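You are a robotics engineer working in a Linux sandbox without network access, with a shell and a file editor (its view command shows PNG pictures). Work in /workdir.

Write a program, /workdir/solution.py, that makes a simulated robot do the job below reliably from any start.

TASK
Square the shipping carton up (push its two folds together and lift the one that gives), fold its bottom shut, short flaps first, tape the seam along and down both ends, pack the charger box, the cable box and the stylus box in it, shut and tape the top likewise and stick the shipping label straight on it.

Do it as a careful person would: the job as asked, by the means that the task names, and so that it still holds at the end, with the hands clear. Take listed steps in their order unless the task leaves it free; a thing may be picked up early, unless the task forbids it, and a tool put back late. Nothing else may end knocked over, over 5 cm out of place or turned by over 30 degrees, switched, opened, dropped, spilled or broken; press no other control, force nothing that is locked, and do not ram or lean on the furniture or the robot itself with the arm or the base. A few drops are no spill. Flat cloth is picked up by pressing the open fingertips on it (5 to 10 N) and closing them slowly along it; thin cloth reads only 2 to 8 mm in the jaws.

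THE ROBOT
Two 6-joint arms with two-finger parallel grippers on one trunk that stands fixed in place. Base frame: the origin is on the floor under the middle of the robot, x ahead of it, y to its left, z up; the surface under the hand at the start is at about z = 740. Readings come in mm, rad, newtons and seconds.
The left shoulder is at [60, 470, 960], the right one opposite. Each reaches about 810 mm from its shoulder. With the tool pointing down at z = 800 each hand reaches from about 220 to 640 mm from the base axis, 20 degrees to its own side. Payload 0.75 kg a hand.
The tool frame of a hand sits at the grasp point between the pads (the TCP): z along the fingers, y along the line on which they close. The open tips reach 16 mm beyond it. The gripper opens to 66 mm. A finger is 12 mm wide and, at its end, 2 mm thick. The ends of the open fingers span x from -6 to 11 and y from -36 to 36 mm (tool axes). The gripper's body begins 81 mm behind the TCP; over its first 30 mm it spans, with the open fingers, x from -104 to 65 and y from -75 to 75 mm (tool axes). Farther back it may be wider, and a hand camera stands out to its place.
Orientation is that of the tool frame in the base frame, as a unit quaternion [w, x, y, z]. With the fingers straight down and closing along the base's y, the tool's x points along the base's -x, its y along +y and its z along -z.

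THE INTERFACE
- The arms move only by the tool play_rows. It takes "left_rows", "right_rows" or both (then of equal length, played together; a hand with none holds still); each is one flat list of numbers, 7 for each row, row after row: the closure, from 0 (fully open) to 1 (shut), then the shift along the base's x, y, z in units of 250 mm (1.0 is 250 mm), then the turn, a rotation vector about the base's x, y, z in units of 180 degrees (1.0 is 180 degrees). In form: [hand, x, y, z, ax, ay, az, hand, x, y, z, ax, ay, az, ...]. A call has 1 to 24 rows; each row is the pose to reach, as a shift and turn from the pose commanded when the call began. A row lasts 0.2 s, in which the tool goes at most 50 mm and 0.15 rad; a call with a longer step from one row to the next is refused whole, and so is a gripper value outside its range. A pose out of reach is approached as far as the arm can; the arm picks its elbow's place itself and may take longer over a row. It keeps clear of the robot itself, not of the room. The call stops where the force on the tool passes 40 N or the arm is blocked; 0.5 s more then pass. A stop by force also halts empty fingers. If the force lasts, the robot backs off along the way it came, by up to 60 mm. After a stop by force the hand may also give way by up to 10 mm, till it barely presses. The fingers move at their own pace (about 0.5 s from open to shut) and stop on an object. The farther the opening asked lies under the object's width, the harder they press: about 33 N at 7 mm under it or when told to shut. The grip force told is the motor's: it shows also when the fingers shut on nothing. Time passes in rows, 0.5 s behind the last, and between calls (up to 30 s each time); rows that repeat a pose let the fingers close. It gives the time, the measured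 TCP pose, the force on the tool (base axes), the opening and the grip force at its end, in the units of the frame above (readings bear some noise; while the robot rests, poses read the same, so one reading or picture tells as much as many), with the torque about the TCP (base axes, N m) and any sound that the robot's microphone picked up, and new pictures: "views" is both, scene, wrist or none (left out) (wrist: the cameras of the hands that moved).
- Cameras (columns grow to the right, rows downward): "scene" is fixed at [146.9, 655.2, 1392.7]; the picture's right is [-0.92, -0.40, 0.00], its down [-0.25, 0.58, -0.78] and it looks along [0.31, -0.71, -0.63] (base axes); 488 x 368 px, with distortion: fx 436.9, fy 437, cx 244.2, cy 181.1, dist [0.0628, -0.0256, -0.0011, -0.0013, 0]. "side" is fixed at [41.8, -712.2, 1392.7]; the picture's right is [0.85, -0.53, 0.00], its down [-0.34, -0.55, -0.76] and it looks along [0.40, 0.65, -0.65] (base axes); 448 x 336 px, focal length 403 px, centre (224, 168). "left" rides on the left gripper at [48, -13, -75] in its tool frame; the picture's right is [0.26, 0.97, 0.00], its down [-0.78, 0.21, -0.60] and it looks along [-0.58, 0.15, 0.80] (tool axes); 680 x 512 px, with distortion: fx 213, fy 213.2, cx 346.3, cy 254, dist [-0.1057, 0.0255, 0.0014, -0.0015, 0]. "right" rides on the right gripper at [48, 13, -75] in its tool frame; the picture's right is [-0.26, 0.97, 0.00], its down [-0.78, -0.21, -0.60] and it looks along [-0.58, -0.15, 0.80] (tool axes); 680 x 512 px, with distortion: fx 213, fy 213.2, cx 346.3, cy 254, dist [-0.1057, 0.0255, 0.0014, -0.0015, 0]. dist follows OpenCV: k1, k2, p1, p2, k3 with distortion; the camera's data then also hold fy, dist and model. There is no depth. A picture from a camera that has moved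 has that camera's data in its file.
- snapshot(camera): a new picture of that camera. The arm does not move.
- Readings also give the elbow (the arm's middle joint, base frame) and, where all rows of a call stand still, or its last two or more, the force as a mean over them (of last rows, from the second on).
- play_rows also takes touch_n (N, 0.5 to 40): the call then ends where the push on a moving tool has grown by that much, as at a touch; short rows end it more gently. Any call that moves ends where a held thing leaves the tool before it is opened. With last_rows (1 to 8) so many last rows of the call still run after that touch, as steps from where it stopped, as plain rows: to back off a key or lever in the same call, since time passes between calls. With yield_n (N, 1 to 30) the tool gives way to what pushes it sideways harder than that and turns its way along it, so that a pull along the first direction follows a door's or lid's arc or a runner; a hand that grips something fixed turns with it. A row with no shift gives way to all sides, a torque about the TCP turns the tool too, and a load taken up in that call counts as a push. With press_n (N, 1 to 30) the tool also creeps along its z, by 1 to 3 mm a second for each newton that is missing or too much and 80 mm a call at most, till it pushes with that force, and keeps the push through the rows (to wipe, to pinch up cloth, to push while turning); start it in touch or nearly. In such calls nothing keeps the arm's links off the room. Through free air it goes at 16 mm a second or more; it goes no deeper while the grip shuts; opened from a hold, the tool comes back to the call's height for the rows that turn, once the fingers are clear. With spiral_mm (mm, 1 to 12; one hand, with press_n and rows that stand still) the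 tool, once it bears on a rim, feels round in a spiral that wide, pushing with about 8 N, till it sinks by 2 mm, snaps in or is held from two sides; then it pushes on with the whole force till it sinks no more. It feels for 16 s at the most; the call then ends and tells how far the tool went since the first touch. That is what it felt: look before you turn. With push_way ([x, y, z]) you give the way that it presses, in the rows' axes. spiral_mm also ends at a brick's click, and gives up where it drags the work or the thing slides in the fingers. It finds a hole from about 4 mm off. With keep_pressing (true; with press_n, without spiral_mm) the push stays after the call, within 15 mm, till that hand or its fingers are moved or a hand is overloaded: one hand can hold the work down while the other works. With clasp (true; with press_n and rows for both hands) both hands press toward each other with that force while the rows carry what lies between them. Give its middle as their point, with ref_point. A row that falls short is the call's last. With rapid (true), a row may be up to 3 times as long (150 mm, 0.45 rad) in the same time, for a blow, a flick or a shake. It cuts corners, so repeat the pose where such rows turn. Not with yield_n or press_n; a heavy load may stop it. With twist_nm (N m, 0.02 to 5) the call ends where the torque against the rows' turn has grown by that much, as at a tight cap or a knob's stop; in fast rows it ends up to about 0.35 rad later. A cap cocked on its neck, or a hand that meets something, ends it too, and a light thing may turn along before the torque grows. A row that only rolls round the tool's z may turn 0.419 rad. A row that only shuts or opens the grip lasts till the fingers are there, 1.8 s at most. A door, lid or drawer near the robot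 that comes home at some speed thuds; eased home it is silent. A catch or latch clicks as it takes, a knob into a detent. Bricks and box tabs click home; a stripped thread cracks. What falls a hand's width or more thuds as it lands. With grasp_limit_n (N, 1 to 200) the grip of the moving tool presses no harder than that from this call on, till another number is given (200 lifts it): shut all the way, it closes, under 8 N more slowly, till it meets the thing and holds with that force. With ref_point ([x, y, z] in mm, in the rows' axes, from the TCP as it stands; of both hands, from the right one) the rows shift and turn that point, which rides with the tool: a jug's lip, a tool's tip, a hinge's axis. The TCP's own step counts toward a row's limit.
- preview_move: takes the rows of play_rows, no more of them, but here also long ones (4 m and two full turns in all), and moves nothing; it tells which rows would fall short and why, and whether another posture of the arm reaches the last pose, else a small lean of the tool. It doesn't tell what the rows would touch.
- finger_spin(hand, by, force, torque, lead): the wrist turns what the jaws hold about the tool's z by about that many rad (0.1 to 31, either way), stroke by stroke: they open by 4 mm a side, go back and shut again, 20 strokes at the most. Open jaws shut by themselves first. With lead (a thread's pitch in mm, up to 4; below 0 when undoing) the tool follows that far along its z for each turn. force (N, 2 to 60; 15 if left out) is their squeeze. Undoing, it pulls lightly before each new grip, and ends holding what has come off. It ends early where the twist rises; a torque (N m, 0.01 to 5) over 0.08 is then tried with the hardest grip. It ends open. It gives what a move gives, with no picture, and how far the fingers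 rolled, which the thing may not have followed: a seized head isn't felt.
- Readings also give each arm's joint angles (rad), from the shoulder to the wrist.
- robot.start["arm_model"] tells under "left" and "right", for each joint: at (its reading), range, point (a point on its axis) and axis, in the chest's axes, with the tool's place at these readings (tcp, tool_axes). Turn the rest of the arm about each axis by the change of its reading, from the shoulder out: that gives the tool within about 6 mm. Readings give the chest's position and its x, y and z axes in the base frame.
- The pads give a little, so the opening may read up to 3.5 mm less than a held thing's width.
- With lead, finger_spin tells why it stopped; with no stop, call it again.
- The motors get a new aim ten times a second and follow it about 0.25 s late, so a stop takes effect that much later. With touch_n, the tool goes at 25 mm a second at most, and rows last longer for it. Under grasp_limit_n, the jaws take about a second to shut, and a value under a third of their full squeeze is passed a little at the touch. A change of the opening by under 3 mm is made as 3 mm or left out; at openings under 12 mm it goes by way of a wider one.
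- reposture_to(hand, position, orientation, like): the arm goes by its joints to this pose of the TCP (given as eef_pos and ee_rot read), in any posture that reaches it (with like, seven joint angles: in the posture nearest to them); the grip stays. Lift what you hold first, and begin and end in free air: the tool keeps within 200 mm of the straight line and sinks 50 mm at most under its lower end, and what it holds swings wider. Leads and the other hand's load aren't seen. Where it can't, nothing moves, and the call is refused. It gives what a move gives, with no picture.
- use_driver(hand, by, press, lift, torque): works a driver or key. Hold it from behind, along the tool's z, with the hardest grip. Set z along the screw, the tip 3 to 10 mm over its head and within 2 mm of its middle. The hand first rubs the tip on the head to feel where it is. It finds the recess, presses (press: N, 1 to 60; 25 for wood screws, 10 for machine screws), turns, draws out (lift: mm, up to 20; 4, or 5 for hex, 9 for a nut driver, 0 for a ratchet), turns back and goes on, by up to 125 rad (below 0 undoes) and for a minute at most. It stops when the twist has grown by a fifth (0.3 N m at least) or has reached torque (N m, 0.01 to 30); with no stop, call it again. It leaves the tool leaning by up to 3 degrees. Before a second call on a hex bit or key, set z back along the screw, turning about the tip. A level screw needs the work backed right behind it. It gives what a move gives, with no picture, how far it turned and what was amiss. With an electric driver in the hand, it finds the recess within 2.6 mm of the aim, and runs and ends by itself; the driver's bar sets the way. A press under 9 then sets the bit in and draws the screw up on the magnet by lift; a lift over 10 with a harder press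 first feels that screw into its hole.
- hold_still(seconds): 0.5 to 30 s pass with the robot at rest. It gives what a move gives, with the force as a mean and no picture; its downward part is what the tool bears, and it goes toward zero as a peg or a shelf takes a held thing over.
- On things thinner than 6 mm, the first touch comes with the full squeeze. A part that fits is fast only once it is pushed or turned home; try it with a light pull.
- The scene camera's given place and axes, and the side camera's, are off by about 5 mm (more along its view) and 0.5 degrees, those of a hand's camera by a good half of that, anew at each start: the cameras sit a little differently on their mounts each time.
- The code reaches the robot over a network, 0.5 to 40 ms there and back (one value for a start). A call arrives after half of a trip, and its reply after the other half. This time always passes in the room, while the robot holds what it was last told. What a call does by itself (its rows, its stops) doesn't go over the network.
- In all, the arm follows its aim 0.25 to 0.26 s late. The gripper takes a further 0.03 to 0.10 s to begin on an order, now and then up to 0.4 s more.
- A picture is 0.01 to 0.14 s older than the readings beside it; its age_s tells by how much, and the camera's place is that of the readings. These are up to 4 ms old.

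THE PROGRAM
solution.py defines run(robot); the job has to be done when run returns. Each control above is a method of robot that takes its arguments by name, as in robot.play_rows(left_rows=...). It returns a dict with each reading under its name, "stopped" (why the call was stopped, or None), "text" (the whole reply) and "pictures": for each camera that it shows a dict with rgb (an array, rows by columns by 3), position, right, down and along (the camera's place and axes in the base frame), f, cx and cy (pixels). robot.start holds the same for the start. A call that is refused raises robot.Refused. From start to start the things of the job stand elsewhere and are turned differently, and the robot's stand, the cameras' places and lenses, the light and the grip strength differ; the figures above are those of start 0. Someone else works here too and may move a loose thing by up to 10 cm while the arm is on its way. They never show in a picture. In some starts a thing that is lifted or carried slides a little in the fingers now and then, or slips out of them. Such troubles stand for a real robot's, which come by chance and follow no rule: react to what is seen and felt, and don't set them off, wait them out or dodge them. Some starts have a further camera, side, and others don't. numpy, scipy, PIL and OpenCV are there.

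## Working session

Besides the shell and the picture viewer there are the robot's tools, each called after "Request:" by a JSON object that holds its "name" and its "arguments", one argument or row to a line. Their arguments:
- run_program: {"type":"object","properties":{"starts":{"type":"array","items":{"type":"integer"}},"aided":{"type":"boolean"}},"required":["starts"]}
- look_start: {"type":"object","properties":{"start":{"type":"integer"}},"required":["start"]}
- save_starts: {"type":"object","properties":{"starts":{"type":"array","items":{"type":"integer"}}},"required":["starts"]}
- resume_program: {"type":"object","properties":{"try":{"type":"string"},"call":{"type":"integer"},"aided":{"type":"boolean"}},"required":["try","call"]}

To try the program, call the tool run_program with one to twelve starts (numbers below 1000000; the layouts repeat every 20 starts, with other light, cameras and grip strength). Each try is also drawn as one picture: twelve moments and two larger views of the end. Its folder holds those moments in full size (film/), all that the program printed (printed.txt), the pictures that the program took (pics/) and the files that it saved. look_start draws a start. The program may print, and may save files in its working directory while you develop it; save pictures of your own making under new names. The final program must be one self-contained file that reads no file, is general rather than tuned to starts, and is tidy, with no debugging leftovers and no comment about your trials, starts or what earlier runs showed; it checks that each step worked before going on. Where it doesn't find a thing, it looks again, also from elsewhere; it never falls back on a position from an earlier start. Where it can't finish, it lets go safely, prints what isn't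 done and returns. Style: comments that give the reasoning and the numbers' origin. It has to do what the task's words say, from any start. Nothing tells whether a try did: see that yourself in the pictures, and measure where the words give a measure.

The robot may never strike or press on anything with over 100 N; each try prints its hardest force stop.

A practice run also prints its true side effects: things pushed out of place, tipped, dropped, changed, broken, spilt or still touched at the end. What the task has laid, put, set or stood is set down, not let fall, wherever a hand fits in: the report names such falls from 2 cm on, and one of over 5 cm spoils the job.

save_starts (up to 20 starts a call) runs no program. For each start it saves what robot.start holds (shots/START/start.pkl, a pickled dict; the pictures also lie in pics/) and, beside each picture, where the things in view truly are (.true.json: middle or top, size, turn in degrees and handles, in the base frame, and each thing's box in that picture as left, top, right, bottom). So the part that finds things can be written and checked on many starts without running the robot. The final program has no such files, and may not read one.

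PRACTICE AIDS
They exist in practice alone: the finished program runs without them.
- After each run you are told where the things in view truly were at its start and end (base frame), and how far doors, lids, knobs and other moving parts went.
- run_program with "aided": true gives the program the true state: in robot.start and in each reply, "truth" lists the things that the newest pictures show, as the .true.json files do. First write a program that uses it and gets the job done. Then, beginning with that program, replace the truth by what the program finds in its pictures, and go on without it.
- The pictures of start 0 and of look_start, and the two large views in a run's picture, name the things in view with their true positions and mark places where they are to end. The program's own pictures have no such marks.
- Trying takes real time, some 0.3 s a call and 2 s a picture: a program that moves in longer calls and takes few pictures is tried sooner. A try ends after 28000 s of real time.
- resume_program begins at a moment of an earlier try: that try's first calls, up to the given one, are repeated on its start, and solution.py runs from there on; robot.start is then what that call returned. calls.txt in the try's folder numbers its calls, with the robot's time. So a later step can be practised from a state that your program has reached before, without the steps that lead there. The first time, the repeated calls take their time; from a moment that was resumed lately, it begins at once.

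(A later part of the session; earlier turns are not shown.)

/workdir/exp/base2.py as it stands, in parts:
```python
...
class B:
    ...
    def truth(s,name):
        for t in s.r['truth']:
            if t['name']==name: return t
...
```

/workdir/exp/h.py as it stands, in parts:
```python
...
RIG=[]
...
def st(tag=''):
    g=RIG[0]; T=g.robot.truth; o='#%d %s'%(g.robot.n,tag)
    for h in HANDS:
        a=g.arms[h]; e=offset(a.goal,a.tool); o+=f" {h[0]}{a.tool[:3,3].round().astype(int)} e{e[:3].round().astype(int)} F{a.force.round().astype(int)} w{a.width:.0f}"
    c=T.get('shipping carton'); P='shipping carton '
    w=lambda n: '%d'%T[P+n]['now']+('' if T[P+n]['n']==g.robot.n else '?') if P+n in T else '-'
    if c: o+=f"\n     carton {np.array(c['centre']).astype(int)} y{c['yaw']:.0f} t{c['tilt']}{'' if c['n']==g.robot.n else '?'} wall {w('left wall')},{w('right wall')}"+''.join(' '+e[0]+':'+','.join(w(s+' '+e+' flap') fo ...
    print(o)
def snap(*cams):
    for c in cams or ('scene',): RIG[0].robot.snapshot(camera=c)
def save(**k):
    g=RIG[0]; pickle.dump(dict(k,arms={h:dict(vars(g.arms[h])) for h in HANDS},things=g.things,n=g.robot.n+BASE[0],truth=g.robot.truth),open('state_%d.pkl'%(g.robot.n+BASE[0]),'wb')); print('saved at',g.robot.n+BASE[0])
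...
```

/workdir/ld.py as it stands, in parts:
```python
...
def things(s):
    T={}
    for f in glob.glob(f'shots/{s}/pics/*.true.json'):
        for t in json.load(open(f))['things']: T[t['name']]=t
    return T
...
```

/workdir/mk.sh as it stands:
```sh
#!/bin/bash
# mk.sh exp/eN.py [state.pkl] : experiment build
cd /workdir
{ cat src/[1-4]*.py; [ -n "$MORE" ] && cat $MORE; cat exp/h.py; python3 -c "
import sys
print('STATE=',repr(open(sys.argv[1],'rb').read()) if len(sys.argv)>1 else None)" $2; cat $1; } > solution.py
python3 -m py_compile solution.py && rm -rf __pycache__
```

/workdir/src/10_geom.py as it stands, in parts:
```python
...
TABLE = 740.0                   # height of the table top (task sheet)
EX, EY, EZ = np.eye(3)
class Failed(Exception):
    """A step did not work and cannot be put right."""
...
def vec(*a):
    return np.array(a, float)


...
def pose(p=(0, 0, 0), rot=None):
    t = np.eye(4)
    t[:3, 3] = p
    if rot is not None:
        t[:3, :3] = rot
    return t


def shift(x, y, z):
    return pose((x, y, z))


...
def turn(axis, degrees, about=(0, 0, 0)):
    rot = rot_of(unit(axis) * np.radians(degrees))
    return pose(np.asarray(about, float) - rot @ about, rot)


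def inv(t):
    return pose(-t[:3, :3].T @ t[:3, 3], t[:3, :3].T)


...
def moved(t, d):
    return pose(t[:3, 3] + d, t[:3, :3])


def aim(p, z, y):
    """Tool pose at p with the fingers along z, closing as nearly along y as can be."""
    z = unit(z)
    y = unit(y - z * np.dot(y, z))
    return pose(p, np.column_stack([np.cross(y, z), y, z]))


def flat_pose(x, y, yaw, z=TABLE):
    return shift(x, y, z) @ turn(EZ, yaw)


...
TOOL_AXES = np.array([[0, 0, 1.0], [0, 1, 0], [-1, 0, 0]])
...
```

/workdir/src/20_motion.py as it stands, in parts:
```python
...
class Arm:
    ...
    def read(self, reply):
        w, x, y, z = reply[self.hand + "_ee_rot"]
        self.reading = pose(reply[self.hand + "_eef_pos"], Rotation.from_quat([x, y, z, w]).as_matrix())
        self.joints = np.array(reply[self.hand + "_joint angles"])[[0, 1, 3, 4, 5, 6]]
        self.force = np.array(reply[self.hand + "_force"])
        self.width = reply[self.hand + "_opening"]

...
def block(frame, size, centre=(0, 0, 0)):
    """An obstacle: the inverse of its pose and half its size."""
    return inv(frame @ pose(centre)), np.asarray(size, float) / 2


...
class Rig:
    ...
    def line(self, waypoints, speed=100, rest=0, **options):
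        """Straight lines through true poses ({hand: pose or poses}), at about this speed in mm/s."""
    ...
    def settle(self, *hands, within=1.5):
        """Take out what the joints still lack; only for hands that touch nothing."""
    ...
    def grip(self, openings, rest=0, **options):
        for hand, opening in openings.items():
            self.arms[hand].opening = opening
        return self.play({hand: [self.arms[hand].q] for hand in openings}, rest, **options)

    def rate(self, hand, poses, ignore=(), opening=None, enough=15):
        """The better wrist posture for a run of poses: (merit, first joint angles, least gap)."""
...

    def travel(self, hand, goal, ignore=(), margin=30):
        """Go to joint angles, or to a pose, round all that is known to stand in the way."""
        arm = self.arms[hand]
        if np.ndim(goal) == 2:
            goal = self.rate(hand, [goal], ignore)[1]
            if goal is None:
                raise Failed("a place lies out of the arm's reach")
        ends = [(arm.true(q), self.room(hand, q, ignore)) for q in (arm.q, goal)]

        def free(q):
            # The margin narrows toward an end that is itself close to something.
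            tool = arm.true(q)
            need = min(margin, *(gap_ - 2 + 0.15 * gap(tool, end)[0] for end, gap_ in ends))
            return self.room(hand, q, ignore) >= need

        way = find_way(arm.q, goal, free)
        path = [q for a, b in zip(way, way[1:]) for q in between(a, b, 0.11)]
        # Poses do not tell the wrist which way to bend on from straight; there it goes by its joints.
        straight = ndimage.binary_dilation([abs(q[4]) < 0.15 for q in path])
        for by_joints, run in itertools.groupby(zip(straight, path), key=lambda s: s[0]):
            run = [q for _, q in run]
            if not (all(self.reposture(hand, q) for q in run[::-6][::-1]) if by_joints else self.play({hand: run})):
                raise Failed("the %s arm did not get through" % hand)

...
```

View /workdir/v/a.png

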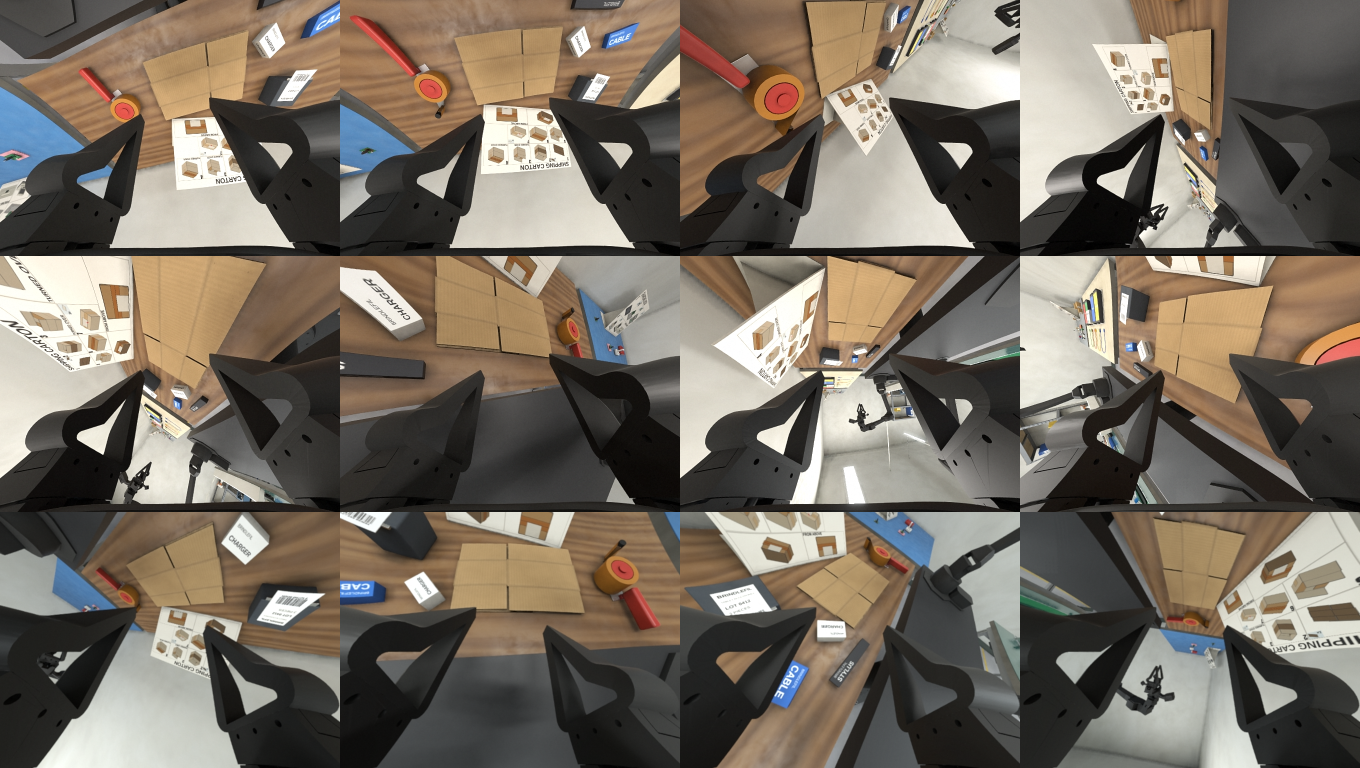

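```bash
cd /workdir && python3 - <<'E'
s=open('src/20_motion.py').read()
s=s.replace('''    def travel(self''','''    def choose(self, hand, runs, ignore=(), opening=None, least=0, enough=15):
        """The best of several runs of poses, and the joint angles at which to begin it."""
        rated = [(*self.rate(hand, run, ignore, opening, enough), run) for run in runs]
        _, q, gap_, run = max(rated, key=lambda r: r[0])
        print("   choose", hand, len(runs), sum(r[1] is not None for r in rated), "gap %.0f" % gap_, q)
        if gap_ < least:
            raise Failed("the %s hand has no room" % hand)
        return run, q

    def travel(self''')
open('src/20_motion.py','w').write(s)
E
cat >> exp/h.py <<'E'
def tpose(name):
    t=RIG[0].robot.truth[name]; return flat_pose(t['centre'][0],t['centre'][1],t['yaw'],t['centre'][2])
def truth_things(g):
    T=g.robot.truth; g.things.pop('unknown',None)
    for n in('charger box','cable box','stylus box','label feeder','shipping label'):
        if n in T: g.things[n]=[block(tpose(n),np.maximum(T[n]['size'],2))]
    if 'red tape gun' in T: F=tpose('red tape gun'); g.things['gun']=[block(F,(307,125,58))]
    if 'leaflet' in T: F=tpose('leaflet'); g.things['leaflet']=[block(F@shift(0,s*48,0)@turn(EX,s*20),(420,4,282)) for s in(-1,1)]
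def direction(heading,dip): return (turn(EZ,heading)@turn(EY,dip))[:3,0]
def tipped(p,heading,dip,roll=0,tip=(2,0,16)):
    "tool pose with its tip point at p; roll 0: jaws level, camera underneath"
    return pose(p)@turn(EZ,heading)@turn(EY,dip)@pose(rot=TOOL_AXES)@turn(EZ,roll)@pose(-np.array(tip,float))
def move_box(g,hand,name,to):
    F=tpose(name); w=g.robot.truth[name]['size'][1]; h=g.robot.truth[name]['size'][2]
    runs=[]
    for s in(1,-1):
        G=aim(F[:3,3]*(1,1,0)+(0,0,TABLE+max(h-12,22)),-EZ,s*F[:3,1]); G2=to@inv(F)@G
        runs.append([moved(G,(0,0,70)),G,moved(G,(0,0,70)),moved(G2,(0,0,70)),G2])
    run,q=g.choose(hand,runs,ignore=[name],opening=66)
    g.grip({hand:66}); g.travel(hand,q); g.settle(hand); st('above'); g.line({hand:run[1]}); g.settle(hand); st('at')
    g.grip({hand:0},grasp_limit_n=12); st('grip'); print(g.reply[hand+'_finger_force'])
    g.line({hand:run[2:]}); g.settle(hand); st('put'); g.grip({hand:66}); g.line({hand:run[3]})
    g.things[name]=[block(to,g.robot.truth[name]['size'])]
E
cat > exp/e6.py <<'E'
def main(g,S):
    truth_things(g); flat=S['flat']
    move_box(g,'left','charger box',flat_pose(250,300,0,758))
    snap(); print(g.robot.truth['charger box'])
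    save(flat=flat)
    # left stop
    runs=[[moved(T,(0,10,80)),moved(T,(0,8,0)),T] for x in (0,-20,20) for T in [flat@tipped((x,186,2.5),-90,dip,0) for dip in (42,45,48)]]
    run,q=g.choose('left',runs,ignore=['table'],opening=66)
    g.travel('left',q); g.settle('left'); g.line({'left':run[1]}); g.settle('left'); g.line({'left':run[2]}); st('left stop')
    g.grip({'right':40},grasp_limit_n=200)
    def fold(a,r=150): return vec(0,-35-r*np.cos(np.radians(a)),3+r*np.sin(np.radians(a)))
    T=lambda a: flat@tipped(fold(a)+(0,0,-3),90,48-a*.25,0)
    run=[moved(T(2),(0,-12,80)),moved(T(2),(0,-12,-2)),moved(T(2),(0,0,-2))]+[T(a) for a in(10,30,50,70,90)]
    run,q=g.choose('right',[run],ignore=['table'],opening=40)
    g.travel('right',q); g.settle('right'); g.line({'right':run[1]}); g.settle('right'); st('right'); g.line({'right':run[2]},speed=30); st('touch')
    snap('right','left','scene')
    for a in(6,10,15,20,30,40,50,60,70,80,90):
        g.line({'right':flat@tipped(fold(a,146)+(0,2,-3),90,48-a*.25,0)},speed=50); st(a)
        if a in(30,90): snap('right','scene')
    save(flat=flat)
    g.line({'right':moved(g.arms['right'].goal,(0,-120,0))},speed=40); snap(); st('released')
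    g.robot.hold_still(seconds=10); st('later')
E
./mk.sh exp/e6.py st14.pkl; cat > o <<'E'
#!/bin/bash
cd /workdir; D=$(ls -d runs/* | tail -1); echo $D; cat $D/out.txt
E
chmod +x o
```

```text
(no output)
```

Request:
{"name": "resume_program", "arguments": {
  "try": "010_start14",
  "call": 54,
  "aided": true
}}

```text
start 14: the program ran to its end; ended at 153 s after 21 calls; force stops 0; side effects: none; picture: runs/011_start14/film.png
truly, at the start (base frame, mm): shipping carton middle [424.0, -91.0, 742.0], turned -92.0 degrees; charger box middle [356.0, 84.0, 758.0], turned 37.0 degrees; shipping carton inside top [380.0, -89.0, 818.0], turned -92.0 degrees; cable box middle [357.0, 255.0, 752.0], turned 98.0 degrees; stylus box middle [258.0, 123.0, 751.0], turned -97.0 degrees; shipping label middle [526.0, 179.0, 815.0], turned -107.0 degrees; shipping carton left bottom flap middle [341.0, -53.0, 748.0], turned to 0.0 degrees (shut 90.0, open 0.0); shipping carton front bottom flap middle [335.0, -88.0, 742.0], turned to 0.0 degrees (shut 90.0, open 0.0); shipping carton left wall middle [426.0, -56.0, 748.0], turned to 2.0 degrees (shut 90.0, open 0.0); label feeder middle [551.0, 172.0, 777.0], turned -107.0 degrees; shipping carton back bottom flap middle [330.0, -238.0, 751.0], turned to 0.0 degrees (shut 90.0, open 0.0); shipping carton back wall middle [419.0, -241.0, 751.0], turned to 178.0 degrees (shut 90.0, open 0.0); shipping carton left top flap middle [510.0, -59.0, 748.0], turned to 0.0 degrees (shut 90.0, open 0.0); shipping carton front top flap middle [513.0, -94.0, 742.0], turned to 0.0 degrees (shut 90.0, open 0.0); shipping carton back top flap middle [508.0, -244.0, 751.0], turned to 0.0 degrees (shut 90.0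, open 0.0); leaflet middle [704.0, -155.0, 873.0], turned -108.0 degrees
truly, at the end (base frame, mm): shipping carton middle [424.0, -91.0, 742.0], turned -92.0 degrees; charger box middle [253.0, 292.0, 758.0], turned -1.0 degrees; shipping carton inside top [380.0, -89.0, 818.0], turned -92.0 degrees; cable box middle [357.0, 255.0, 752.0], turned 98.0 degrees; stylus box middle [258.0, 123.0, 751.0], turned -97.0 degrees; shipping label middle [526.0, 179.0, 815.0], turned -107.0 degrees; shipping carton left wall middle [426.0, -56.0, 748.0], turned to 2.0 degrees (shut 90.0, open 0.0); shipping carton left bottom flap middle [341.0, -53.0, 748.0], turned to 0.0 degrees (shut 90.0, open 0.0); shipping carton left top flap middle [510.0, -59.0, 748.0], turned to 0.0 degrees (shut 90.0, open 0.0); shipping carton front bottom flap middle [335.0, -88.0, 742.0], turned to 0.0 degrees (shut 90.0, open 0.0); shipping carton front top flap middle [513.0, -94.0, 742.0], turned to 0.0 degrees (shut 90.0, open 0.0); label feeder middle [551.0, 172.0, 777.0], turned -107.0 degrees; shipping carton back wall middle [419.0, -241.0, 751.0], turned to 178.0 degrees (shut 90.0, open 0.0); shipping carton back bottom flap middle [330.0, -238.0, 751.0], turned to 0.0 degrees (shut 90.0, open 0.0); shipping carton back top flap middle [508.0, -244.0, 751.0], turned to 0.0 degrees (shut 90.0, open 0.0); leaflet middle [704.0, -155.0, 873.0], turned -108.0 degrees
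truly, parts that move: shipping carton left bottom flap turns from 90 (shut) to 0 (open) degrees: 0 at the start, 0 to 0 on the way, 0 at the end; shipping carton front bottom flap turns from 90 (shut) to 0 (open) degrees: 0 at the start, 0 to 0 on the way, 0 at the end; shipping carton left wall turns from 90 (shut) to 0 (open) degrees: 2 at the start, 2 to 2 on the way, 2 at the end; shipping carton back bottom flap turns from 90 (shut) to 0 (open) degrees: 0 at the start, 0 to 0 on the way, 0 at the end; shipping carton back wall turns from 90 (shut) to 0 (open) degrees: 178 at the start, 178 to 178 on the way, 178 at the end; shipping carton left top flap turns from 90 (shut) to 0 (open) degrees: 0 at the start, 0 to 0 on the way, 0 at the end; shipping carton front top flap turns from 90 (shut) to 0 (open) degrees: 0 at the start, 0 to 0 on the way, 0 at the end; shipping carton back top flap turns from 90 (shut) to 0 (open) degrees: 0 at the start, 0 to 0 on the way, 0 at the end
EXC
```

```bash
cd /workdir && ./o
```

```text
runs/011_start14
   choose left 2 2 gap 8 [ 0.9  0.6  1.4 -0.   1.1 -1.6]
#4 above l[356  85 833] e[ 0  1 -1] F[-10  12   1] w66 r[ 305 -374 1122] e[-2  0  7] F[1 0 0] w66
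     carton [424 -91 742] y-92 t0 wall 2,2? b:0,0?,0,0 t:0,0?,0,0
#6 at l[356  84 764] e[0 0 0] F[-9 13  4] w66 r[ 305 -374 1122] e[-2  0  7] F[1 0 1] w66
     carton [424 -91 742] y-92 t0 wall 2,2? b:0,0?,0,0 t:0,0?,0,0
#7 grip l[356  84 764] e[0 0 0] F[-6  9  3] w51 r[ 305 -374 1122] e[-2  0  7] F[2 0 0] w66
     carton [424 -91 742] y-92 t0 wall 2,2? b:0,0?,0,0 t:0,0?,0,0
11.9
#11 put l[253 295 770] e[ 3 -5  6] F[-2  2  3] w51 r[ 305 -374 1122] e[-2  0  7] F[2 0 0] w66
     carton [424 -91 742] y-92 t0 wall 2,2? b:0,0?,0,0 t:0,0?,0?,0
{'name': 'charger box', 'centre': [253.0, 292.0, 758.0], 'size': [80.0, 52.0, 36.0], 'yaw': -1.0, 'tilt': 0, 'foot_top_z': [740.0, 776.0], 'n': 14}
saved at 68
   choose left 9 9 gap 12 [ 0.7  0.6  1.6  1.   0.7 -1.7]
#20 left stop l[409  34 757] e[2 2 1] F[-9 11  8] w66 r[ 305 -374 1122] e[-2 -1  7] F[1 0 0] w66
     carton [424 -91 742] y-92 t0 wall 2,2? b:0,0?,0,0 t:0,0?,0,0
   choose right 1 1 gap -36 [-0.1  0.4  2.1  0.9  1.  -2.3]
Traceback (most recent call last):
  File "solution.py", line 758, in run
    try: main(g,S)
         ~~~~^^^^^
  File "solution.py", line 799, in main
    run,q=g.choose('right',[run],ignore=['table'],opening=40)
          ~~~~~~~~^^^^^^^^^^^^^^^^^^^^^^^^^^^^^^^^^^^^^^^^^^^
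  File "solution.py", line 425, in choose
    raise Failed("the %s hand has no room" % hand)
<run_path>.Failed: the right hand has no room
```

```bash
cd /workdir && python3 - <<'E'
s=open('exp/h.py').read()
s=s.replace("g.things['gun']=[block(F,(307,125,58))]","g.things['gun']=[block(F,(110,110,58),(35,3,0)),block(F,(307,50,58),(0,-15,0))]")
open('exp/h.py','w').write(s)
E
cat > exp/e6.py <<'E'
def main(g,S):
    truth_things(g); flat=S['flat']
    runs=[[moved(T,(0,10,80)),moved(T,(0,8,0)),T] for x in (0,) for T in [flat@tipped((x,186,2.5),-90,dip,0) for dip in (42,45,48)]]
    run,q=g.choose('left',runs,ignore=['table'],opening=66)
    g.travel('left',q); g.settle('left'); g.line({'left':run[1]}); g.settle('left'); g.line({'left':run[2]}); st('left stop')
    def fold(a,r=150): return vec(0,-35-r*np.cos(np.radians(a)),3+r*np.sin(np.radians(a)))
    def T(a,s,r=150,dz=-6): return flat@tipped(fold(a,r)+(0,0,dz-a*.1),90,68-a*.2,90*s,(2,-33*s,16))
    runs=[[moved(T(2,s),(0,-12,80)),moved(T(2,s),(0,-12,0)),moved(T(2,s),(0,0,0))]+[T(a,s) for a in(10,30,50,70,90)] for s in(1,-1)]
    run,q=g.choose('right',runs,ignore=['table'],least=-5); s=1 if run is runs[0] else -1
    g.travel('right',q); g.settle('right'); g.line({'right':run[1]}); g.settle('right'); st('right'); g.line({'right':run[2]},speed=30); st('touch')
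    snap('right','left','scene')
    for a in(6,10,15,20,30,40,50,60,70,80,90):
        g.line({'right':moved(T(a,s),(0,5,0))},speed=50); st(a)
        if a in(30,90): snap('right','scene')
    save(flat=flat)
    g.line({'right':moved(g.arms['right'].goal,(0,-120,20))},speed=40); snap(); st('released')
    g.robot.hold_still(seconds=10); st('later')
E
./mk.sh exp/e6.py runs/011_start14/state_68.pkl
```

```text
(no output)
```

Request:
{"name": "resume_program", "arguments": {
  "try": "011_start14",
  "call": 68,
  "aided": true
}}

```text
start 14: the program ran to its end; ended at 188 s after 36 calls; force stops 0; side effects: ship carton right is still touched; picture: runs/012_start14/film.png
truly, at the start (base frame, mm): shipping carton middle [424.0, -91.0, 742.0], turned -92.0 degrees; charger box middle [356.0, 84.0, 758.0], turned 37.0 degrees; shipping carton inside top [380.0, -89.0, 818.0], turned -92.0 degrees; cable box middle [357.0, 255.0, 752.0], turned 98.0 degrees; stylus box middle [258.0, 123.0, 751.0], turned -97.0 degrees; shipping label middle [526.0, 179.0, 815.0], turned -107.0 degrees; shipping carton left bottom flap middle [341.0, -53.0, 748.0], turned to 0.0 degrees (shut 90.0, open 0.0); shipping carton front bottom flap middle [335.0, -88.0, 742.0], turned to 0.0 degrees (shut 90.0, open 0.0); shipping carton left wall middle [426.0, -56.0, 748.0], turned to 2.0 degrees (shut 90.0, open 0.0); label feeder middle [551.0, 172.0, 777.0], turned -107.0 degrees; shipping carton back bottom flap middle [330.0, -238.0, 751.0], turned to 0.0 degrees (shut 90.0, open 0.0); shipping carton back wall middle [419.0, -241.0, 751.0], turned to 178.0 degrees (shut 90.0, open 0.0); shipping carton left top flap middle [510.0, -59.0, 748.0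], turned to 0.0 degrees (shut 90.0, open 0.0); shipping carton front top flap middle [513.0, -94.0, 742.0], turned to 0.0 degrees (shut 90.0, open 0.0); shipping carton back top flap middle [508.0, -244.0, 751.0], turned to 0.0 degrees (shut 90.0, open 0.0); leaflet middle [704.0, -155.0, 873.0], turned -108.0 degrees
truly, at the end (base frame, mm): shipping carton middle [427.0, -83.0, 788.0], turned -92.0 degrees; charger box middle [253.0, 292.0, 758.0], turned -1.0 degrees; shipping carton inside top [383.0, -49.0, 857.0], turned -92.0 degrees; cable box middle [357.0, 255.0, 752.0], turned 98.0 degrees; stylus box middle [258.0, 123.0, 751.0], turned -97.0 degrees; shipping label middle [526.0, 179.0, 815.0], turned -107.0 degrees; shipping carton left wall middle [428.0, -48.0, 779.0], turned to 2.0 degrees (shut 90.0, open 0.0); shipping carton right wall middle [422.0, -249.0, 868.0], turned to 2.0 degrees (shut 90.0, open 0.0); shipping carton back wall middle [423.0, -215.0, 859.0], turned to 178.0 degrees (shut 90.0, open 0.0); shipping carton right top flap middle [506.0, -252.0, 868.0], turned to -0.0 degrees (shut 90.0, open 0.0); shipping carton left top flap middle [512.0, -51.0, 779.0], turned to 0.0 degrees (shut 90.0, open 0.0); shipping carton left bottom flap middle [343.0, -46.0, 779.0], turned to 0.0 degrees (shut 90.0, open 0.0); shipping carton right bottom flap middle [337.0, -247.0, 868.0], turned to -0.0 degrees (shut 90.0, open 0.0); shipping carton back top flap middle [511.0, -217.0, 859.0], turned to 0.0 degrees (shut 90.0, open 0.0); shipping carton back bottom flap middle [334.0, -212.0, 859.0], turned to 0.0 degrees (shut 90.0, open 0.0); shipping carton front top flap middle [515.0, -85.0, 788.0], turned to -0.0 degrees (shut 90.0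, open 0.0)
truly, parts that move: shipping carton left bottom flap turns from 90 (shut) to 0 (open) degrees: 0 at the start, 0 to 0 on the way, 0 at the end; shipping carton front bottom flap turns from 90 (shut) to 0 (open) degrees: 0 at the start, 0 to 0 on the way, -0 at the end; shipping carton left wall turns from 90 (shut) to 0 (open) degrees: 2 at the start, 2 to 2 on the way, 2 at the end; shipping carton back bottom flap turns from 90 (shut) to 0 (open) degrees: 0 at the start, 0 to 0 on the way, 0 at the end; shipping carton back wall turns from 90 (shut) to 0 (open) degrees: 178 at the start, 178 to 178 on the way, 178 at the end; shipping carton left top flap turns from 90 (shut) to 0 (open) degrees: 0 at the start, 0 to 0 on the way, 0 at the end; shipping carton front top flap turns from 90 (shut) to 0 (open) degrees: 0 at the start, 0 to 0 on the way, -0 at the end; shipping carton back top flap turns from 90 (shut) to 0 (open) degrees: 0 at the start, 0 to 0 on the way, 0 at the end
```

```bash
cd /workdir && ./o
```

```text
runs/012_start14
   choose left 3 3 gap 8 [ 0.7  0.7  1.5  0.9  0.7 -1.6]
#9 left stop l[428  33 757] e[1 2 1] F[-10   9   5] w66 r[ 305 -374 1122] e[-2  0  7] F[1 0 1] w66
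     carton [424 -91 742] y-92 t0 wall 2,2? b:0,0?,0,0 t:0,0?,0,0
   choose right 2 2 gap 9 [ 0.2  0.3  2.   0.5  0.8 -0.2]
#14 right l[429  32 757] e[2 1 2] F[-7  6  5] w66 r[ 419 -336  769] e[2 0 0] F[-9 -2  2] w66
     carton [424 -91 742] y-92 t0 wall 2,2? b:0,0?,0,0 t:0,0?,0,0
#15 touch l[429  32 757] e[2 1 2] F[-7  6  4] w66 r[ 419 -323  770] e[2 2 1] F[-10  -5   4] w66
     carton [424 -90 742] y-92 t0 wall 2,2? b:0,0?,0,0 t:0,0?,0,0
#19 6 l[430  33 758] e[3 2 2] F[-6 10  8] w66 r[ 419 -321  780] e[ 2 -2  0] F[  0  -8 -10] w66
     carton [425 -89 744] y-92 t1 wall 2,2? b:0,0?,0,0 t:0,0?,0,0
#20 10 l[431  34 758] e[4 3 2] F[-6  9  6] w66 r[ 419 -321  791] e[ 2 -3  1] F[ 0 -3 -9] w66
     carton [425 -89 748] y-92 t3 wall 2,2? b:0,0?,0,0 t:0,0?,0,0
#21 15 l[431  34 757] e[4 3 2] F[-6  9  7] w66 r[ 420 -320  804] e[ 3 -5  1] F[ 1 -4 -9] w66
     carton [426 -88 751] y-92 t5 wall 2,2? b:0,0?,0,0 t:0,0?,0,0
#22 20 l[431  34 757] e[4 3 1] F[-5  8  7] w66 r[ 422 -319  815] e[ 5 -7  0] F[ 2 -7 -8] w66
     carton [426 -88 755] y-92 t7 wall 2,2? b:0,0?,0,0 t:0,0?,0,0
#23 30 l[431  34 757] e[4 3 1] F[-4  8  6] w66 r[ 421 -305  840] e[ 3 -2  1] F[ 0 -5 -8] w66
     carton [427 -86 766] y-92 t13 wall 2,2? b:0,0?,0,0 t:0,0?,0,0
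#26 40 l[431  34 757] e[4 3 1] F[-3  5  6] w66 r[ 421 -292  859] e[ 3 -4  0] F[ 0 -3 -8] w66
     carton [428 -84 774] y-92 t17 wall 2,2 b:0,0,0?,0 t:0,0,0,0
#27 50 l[432  35 757] e[5 4 2] F[-3  7  5] w66 r[ 421 -271  878] e[2 0 0] F[ 0 -1 -9] w66
     carton [428 -81 783] y-92 t22 wall 2,2 b:0,0,0?,0 t:0,0,0,0
#28 60 l[432  34 757] e[4 3 1] F[-2  6  4] w66 r[ 421 -250  894] e[1 1 1] F[ 1 -1 -8] w66
     carton [428 -79 791] y-92 t26 wall 2,2 b:0,0,0?,0 t:0,0,0,0
#29 70 l[431  34 757] e[4 3 1] F[-3  4  4] w66 r[ 420 -226  905] e[0 2 2] F[-9 -5 -1] w66
     carton [428 -76 797] y-92 t30 wall 2,2 b:0,0,0?,0 t:0,0,0,0
#30 80 l[433  35 757] e[6 4 2] F[-2  7  5] w66 r[ 427 -210  915] e[ 6 -6  5] F[-11 -14   6] w66
     carton [430 -72 801] y-91 t33 wall 2,2 b:0,0,0?,0 t:0,0,0,0
#31 90 l[438  40 757] e[10  9  1] F[-1 13  9] w66 r[ 438 -200  924] e[ 16 -21  13] F[-11 -31  18] w66
     carton [435 -66 803] y-91 t34 wall 2,2 b:0,0,0?,0 t:0,0,0,0
saved at 101
#35 released l[430  32 757] e[3 1 1] F[-2  4  4] w66 r[ 422 -297  931] e[0 2 0] F[13  4 -4] w66
     carton [427 -83 788] y-92 t25 wall 2,2? b:0,0?,0,0 t:0,0?,0,0
#36 later l[430  32 757] e[3 1 1] F[-2  4  4] w66 r[ 422 -297  931] e[0 2 0] F[13  4 -4] w66
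     carton [427 -83 788] y-92 t25 wall 2,2? b:0,0?,0,0 t:0,0?,0,0
```

View /workdir/runs/012_start14/film.png

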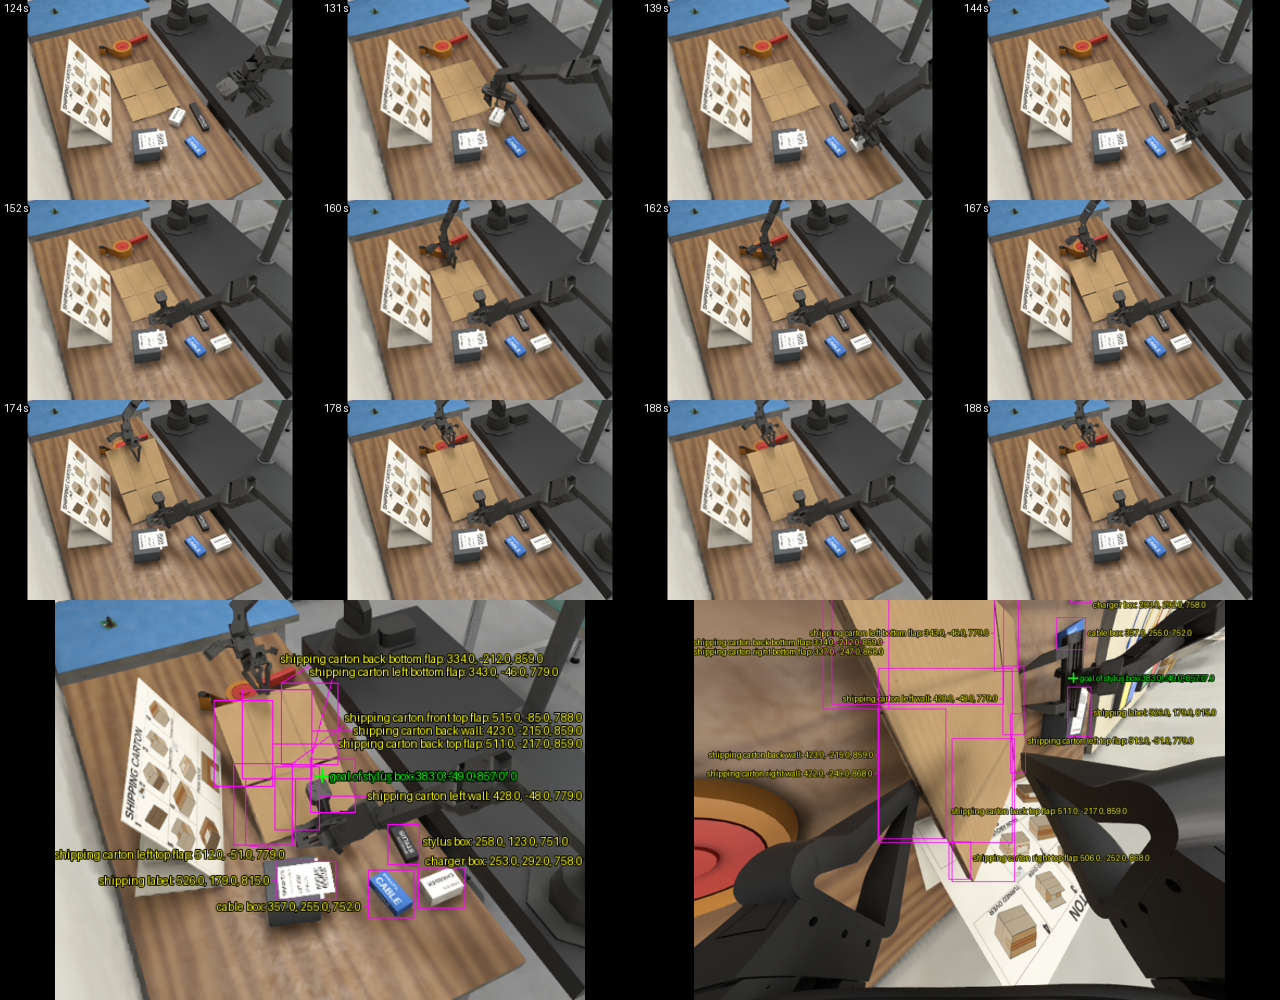

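```bash
cd /workdir && cat > exp/e6.py <<'E'
def main(g,S):
    truth_things(g); flat=S['flat']
    runs=[[moved(T,(0,10,80)),moved(T,(0,8,0)),T] for x in (0,) for T in [flat@tipped((x,186,2.5),-90,dip,0) for dip in (42,45,48)]]
    run,q=g.choose('left',runs,ignore=['table'],opening=66)
    g.travel('left',q); g.settle('left'); g.line({'left':run[1]}); g.settle('left'); g.line({'left':run[2]}); st('left stop')
    def fold(a,r=150): return vec(0,-35-r*np.cos(np.radians(a)),3+r*np.sin(np.radians(a)))
    def T(a,s,r=150,dz=-6): return flat@tipped(fold(a,r)+(0,0,dz-a*.1),90,68-a*.2,90*s,(2,-33*s,16))
    runs=[[moved(T(2,s),(0,-12,80)),moved(T(2,s),(0,-12,0)),moved(T(2,s),(0,0,0))]+[T(a,s) for a in(10,30,50,70,90)] for s in(1,-1)]
    run,q=g.choose('right',runs,ignore=['table'],least=-5); s=1 if run is runs[0] else -1
    g.travel('right',q); g.settle('right'); g.line({'right':run[1]}); g.settle('right'); st('right'); g.line({'right':run[2]},speed=30); st('touch')
    save(flat=flat)
    L0,R0=g.arms['left'].goal,g.arms['right'].goal
    for d in range(3,36,3):
        ok=g.line({'right':moved(R0,(0,d,0)),'left':moved(L0,(0,-d,0))},speed=50); st(d)
        if not ok: break
    snap('right','left','scene')
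E
./mk.sh exp/e6.py runs/011_start14/state_68.pkl
```

```text
(no output)
```

Request:
{"name": "resume_program", "arguments": {
  "try": "011_start14",
  "call": 68,
  "aided": true
}}

```text
start 14: the program ran to its end; ended at 164 s after 20 calls; force stops 1, the hardest at 40 N; side effects: ship carton right is still touched; ship carton left is still touched; picture: runs/013_start14/film.png
truly, at the start (base frame, mm): shipping carton middle [424.0, -91.0, 742.0], turned -92.0 degrees; charger box middle [356.0, 84.0, 758.0], turned 37.0 degrees; shipping carton inside top [380.0, -89.0, 818.0], turned -92.0 degrees; cable box middle [357.0, 255.0, 752.0], turned 98.0 degrees; stylus box middle [258.0, 123.0, 751.0], turned -97.0 degrees; shipping label middle [526.0, 179.0, 815.0], turned -107.0 degrees; shipping carton left bottom flap middle [341.0, -53.0, 748.0], turned to 0.0 degrees (shut 90.0, open 0.0); shipping carton front bottom flap middle [335.0, -88.0, 742.0], turned to 0.0 degrees (shut 90.0, open 0.0); shipping carton left wall middle [426.0, -56.0, 748.0], turned to 2.0 degrees (shut 90.0, open 0.0); label feeder middle [551.0, 172.0, 777.0], turned -107.0 degrees; shipping carton back bottom flap middle [330.0, -238.0, 751.0], turned to 0.0 degrees (shut 90.0, open 0.0); shipping carton back wall middle [419.0, -241.0, 751.0], turned to 178.0 degrees (shut 90.0, open 0.0); shipping carton left top flap middle [510.0, -59.0, 748.0], turned to 0.0 degrees (shut 90.0, open 0.0); shipping carton front top flap middle [513.0, -94.0, 742.0], turned to 0.0 degrees (shut 90.0, open 0.0); shipping carton back top flap middle [508.0, -244.0, 751.0], turned to 0.0 degrees (shut 90.0, open 0.0); leaflet middle [704.0, -155.0, 873.0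], turned -108.0 degrees
truly, at the end (base frame, mm): shipping carton middle [430.0, -93.0, 742.0], turned -92.0 degrees; charger box middle [253.0, 292.0, 758.0], turned -1.0 degrees; shipping carton inside top [385.0, -91.0, 819.0], turned -92.0 degrees; cable box middle [357.0, 255.0, 752.0], turned 98.0 degrees; stylus box middle [258.0, 123.0, 751.0], turned -97.0 degrees; shipping label middle [526.0, 179.0, 815.0], turned -107.0 degrees; shipping carton back wall middle [424.0, -243.0, 751.0], turned to 178.0 degrees (shut 90.0, open 0.0); shipping carton left wall middle [431.0, -58.0, 748.0], turned to 2.0 degrees (shut 90.0, open 0.0); shipping carton back top flap middle [513.0, -246.0, 751.0], turned to 0.0 degrees (shut 90.0, open 0.0); shipping carton left bottom flap middle [346.0, -55.0, 748.0], turned to 0.0 degrees (shut 90.0, open 0.0); shipping carton left top flap middle [516.0, -61.0, 748.0], turned to 0.0 degrees (shut 90.0, open 0.0); shipping carton back bottom flap middle [336.0, -239.0, 751.0], turned to 0.0 degrees (shut 90.0, open 0.0); shipping carton front bottom flap middle [341.0, -90.0, 742.0], turned to 0.0 degrees (shut 90.0, open 0.0); shipping carton front top flap middle [519.0, -96.0, 742.0], turned to 0.0 degrees (shut 90.0, open 0.0); red tape gun middle [381.0, -495.0, 769.0], turned 9.0 degrees; label feeder middle [551.0, 172.0, 777.0], turned -107.0 degrees
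truly, parts that move: shipping carton left bottom flap turns from 90 (shut) to 0 (open) degrees: 0 at the start, 0 to 0 on the way, 0 at the end; shipping carton front bottom flap turns from 90 (shut) to 0 (open) degrees: 0 at the start, 0 to 0 on the way, 0 at the end; shipping carton left wall turns from 90 (shut) to 0 (open) degrees: 2 at the start, 2 to 2 on the way, 2 at the end; shipping carton back bottom flap turns from 90 (shut) to 0 (open) degrees: 0 at the start, 0 to 0 on the way, 0 at the end; shipping carton back wall turns from 90 (shut) to 0 (open) degrees: 178 at the start, 178 to 178 on the way, 178 at the end; shipping carton left top flap turns from 90 (shut) to 0 (open) degrees: 0 at the start, 0 to 0 on the way, 0 at the end; shipping carton front top flap turns from 90 (shut) to 0 (open) degrees: 0 at the start, 0 to 0 on the way, 0 at the end; shipping carton back top flap turns from 90 (shut) to 0 (open) degrees: 0 at the start, 0 to 0 on the way, 0 at the end
```

```bash
cd /workdir && ./o | cut -c1-130
```

```text
runs/013_start14
   choose left 3 3 gap 8 [ 0.7  0.7  1.5  0.9  0.7 -1.6]
#6 left stop l[428  34 757] e[1 3 1] F[-10  12   7] w66 r[ 305 -374 1122] e[-2  0  7] F[1 1 0] w66
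     carton [424 -91 742] y-92 t0 wall 2,2? b:0,0?,0,0 t:0,0?,0,0
   choose right 2 2 gap 9 [ 0.2  0.3  2.   0.5  0.8 -0.2]
#11 right l[428  32 757] e[0 1 1] F[-6  7  7] w66 r[ 418 -336  769] e[ 1  0 -1] F[-10  -2   6] w66
     carton [424 -91 742] y-92 t0 wall 2,2? b:0,0?,0,0 t:0,0?,0,0
#12 touch l[428  32 757] e[1 1 1] F[-5  7  6] w66 r[ 420 -323  769] e[3 1 0] F[-10  -6   6] w66
     carton [424 -91 742] y-92 t0 wall 2,2? b:0,0?,0,0 t:0,0?,0,0
saved at 80
#13 3 l[428  32 757] e[1 4 1] F[-11  14   8] w66 r[ 421 -323  769] e[ 4 -2 -1] F[-11  -8   7] w66
     carton [425 -91 742] y-92 t0 wall 2,2? b:0,0?,0,0 t:0,0?,0,0
#14 6 l[428  31 757] e[1 6 1] F[-14  19  12] w66 r[ 422 -323  769] e[ 5 -4 -1] F[-10 -10   7] w66
     carton [425 -91 742] y-92 t0 wall 2,2? b:0,0?,0,0 t:0,0?,0,0
#15 9 l[430  31 757] e[3 8 1] F[-17  24  16] w66 r[ 423 -324  768] e[ 6 -8 -1] F[ -9 -14   7] w66
     carton [426 -92 742] y-92 t0 wall 2,2? b:0,0?,0,0 t:0,0?,0,0
#16 12 l[432  30 757] e[ 5 11  1] F[-18  28  17] w66 r[ 424 -324  768] e[  7 -12  -1] F[-12 -19   8] w66
     carton [428 -93 742] y-92 t0 wall 2,2? b:0,0?,0,0 t:0,0?,0,0
  #17 STOP stopped in row 1 (left hand): the force on the tool passed its limit at 40 N (the readings are from after the stop); th
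  #17 stops so far: 1, the hardest at 40 N
#17 15 l[433  29 757] e[0 1 0] F[ 4 -2  2] w66 r[ 426 -325  768] e[0 0 0] F[4 0 2] w66
     carton [430 -93 742] y-92 t0 wall 2,2? b:0,0?,0,0 t:0,0?,0,0
```

```bash
cd /workdir && cat > exp/e6.py <<'E'
def main(g,S):
    truth_things(g); flat=S['flat']
    g.grip({'left':0},grasp_limit_n=200)
    runs=[[moved(T,(0,10,80)),moved(T,(0,8,0)),T] for s in (1,-1) for T in [flat@tipped((0,186,0.5),-90,dip,90*s,(4,0,16)) for dip in (45,48)]]
    run,q=g.choose('left',runs,ignore=['table'])
    g.travel('left',q); g.settle('left'); g.line({'left':run[1]}); g.settle('left'); st('down'); g.line({'left':moved(run[1],(0,0,-2))}); st('pressed');  g.line({'left':moved(run[2],(0,0,-2))}); st('left stop')
    def fold(a,r=150): return vec(0,-35-r*np.cos(np.radians(a)),3+r*np.sin(np.radians(a)))
    def T(a,r=150,dz=-5): return flat@tipped(fold(a,r)+(0,0,dz-a*.1),90,82-a*.4,0,(0,0,16))
    runs=[[moved(T(2),(0,-12,80)),moved(T(2),(0,-12,0)),moved(T(2),(0,0,0))]+[T(a) for a in(10,30,50,70,90)]]
    run,q=g.choose('right',runs,ignore=['table'],least=-15)
    g.travel('right',q); g.settle('right'); g.line({'right':run[1]}); g.settle('right'); st('right'); g.line({'right':run[2]},speed=30); st('touch')
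    snap('right','left')
    save(flat=flat)
    L0,R0=g.arms['left'].goal,g.arms['right'].goal
    for d in range(3,13,3):
        ok=g.line({'right':moved(R0,(0,d*1.5,0)),'left':moved(L0,(0,-d*.5,0))},speed=50); st(d)
        if not ok: break
    R0=g.arms['right'].goal
    for d in range(4,40,4):
        ok=g.line({'right':moved(R0,(0,0,d))},speed=50); st(d)
        if not ok: break
    snap('right','left','scene')
E
./mk.sh exp/e6.py runs/011_start14/state_68.pkl
```

```text
(no output)
```

Request:
{"name": "resume_program", "arguments": {
  "try": "011_start14",
  "call": 68,
  "aided": true
}}

```text
start 14: the program ran to its end; ended at 175 s after 36 calls; force stops 0; side effects: ship carton is still touched; ship carton right is still touched; ship carton back is still touched; picture: runs/014_start14/film.png
truly, at the start (base frame, mm): shipping carton middle [424.0, -91.0, 742.0], turned -92.0 degrees; charger box middle [356.0, 84.0, 758.0], turned 37.0 degrees; shipping carton inside top [380.0, -89.0, 818.0], turned -92.0 degrees; cable box middle [357.0, 255.0, 752.0], turned 98.0 degrees; stylus box middle [258.0, 123.0, 751.0], turned -97.0 degrees; shipping label middle [526.0, 179.0, 815.0], turned -107.0 degrees; shipping carton left bottom flap middle [341.0, -53.0, 748.0], turned to 0.0 degrees (shut 90.0, open 0.0); shipping carton front bottom flap middle [335.0, -88.0, 742.0], turned to 0.0 degrees (shut 90.0, open 0.0); shipping carton left wall middle [426.0, -56.0, 748.0], turned to 2.0 degrees (shut 90.0, open 0.0); label feeder middle [551.0, 172.0, 777.0], turned -107.0 degrees; shipping carton back bottom flap middle [330.0, -238.0, 751.0], turned to 0.0 degrees (shut 90.0, open 0.0); shipping carton back wall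 middle [419.0, -241.0, 751.0], turned to 178.0 degrees (shut 90.0, open 0.0); shipping carton left top flap middle [510.0, -59.0, 748.0], turned to 0.0 degrees (shut 90.0, open 0.0); shipping carton front top flap middle [513.0, -94.0, 742.0], turned to 0.0 degrees (shut 90.0, open 0.0); shipping carton back top flap middle [508.0, -244.0, 751.0], turned to 0.0 degrees (shut 90.0, open 0.0); leaflet middle [704.0, -155.0, 873.0], turned -108.0 degrees
truly, at the end (base frame, mm): shipping carton middle [432.0, -85.0, 752.0], turned -93.0 degrees; charger box middle [253.0, 292.0, 758.0], turned -1.0 degrees; shipping carton inside top [388.0, -76.0, 829.0], turned -93.0 degrees; cable box middle [357.0, 255.0, 752.0], turned 98.0 degrees; stylus box middle [258.0, 123.0, 751.0], turned -97.0 degrees; shipping label middle [526.0, 179.0, 815.0], turned -107.0 degrees; shipping carton right wall middle [422.0, -269.0, 771.0], turned to 2.0 degrees (shut 90.0, open 0.0); shipping carton left wall middle [433.0, -50.0, 756.0], turned to 2.0 degrees (shut 90.0, open 0.0); shipping carton back wall middle [424.0, -234.0, 775.0], turned to 178.0 degrees (shut 90.0, open 0.0); shipping carton right top flap middle [507.0, -273.0, 771.0], turned to 0.3 degrees (shut 90.0, open 0.0); shipping carton left bottom flap middle [349.0, -45.0, 756.0], turned to 0.0 degrees (shut 90.0, open 0.0); shipping carton right bottom flap middle [337.0, -265.0, 771.0], turned to -0.0 degrees (shut 90.0, open 0.0); shipping carton left top flap middle [518.0, -54.0, 755.0], turned to 0.0 degrees (shut 90.0, open 0.0); red tape gun middle [381.0, -495.0, 769.0], turned 9.0 degrees; shipping carton back top flap middle [512.0, -238.0, 774.0], turned to 0.0 degrees (shut 90.0, open 0.0); shipping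 carton front bottom flap middle [343.0, -81.0, 753.0], turned to 0.0 degrees (shut 90.0, open 0.0)
truly, parts that move: shipping carton left bottom flap turns from 90 (shut) to 0 (open) degrees: 0 at the start, 0 to 0 on the way, 0 at the end; shipping carton front bottom flap turns from 90 (shut) to 0 (open) degrees: 0 at the start, 0 to 0 on the way, 0 at the end; shipping carton left wall turns from 90 (shut) to 0 (open) degrees: 2 at the start, 2 to 2 on the way, 2 at the end; shipping carton back bottom flap turns from 90 (shut) to 0 (open) degrees: 0 at the start, 0 to 0 on the way, 0 at the end; shipping carton back wall turns from 90 (shut) to 0 (open) degrees: 178 at the start, 178 to 178 on the way, 178 at the end; shipping carton left top flap turns from 90 (shut) to 0 (open) degrees: 0 at the start, 0 to 0 on the way, 0 at the end; shipping carton front top flap turns from 90 (shut) to 0 (open) degrees: 0 at the start, 0 to 0 on the way, 0 at the end; shipping carton back top flap turns from 90 (shut) to 0 (open) degrees: 0 at the start, 0 to 0 on the way, 0 at the end
```

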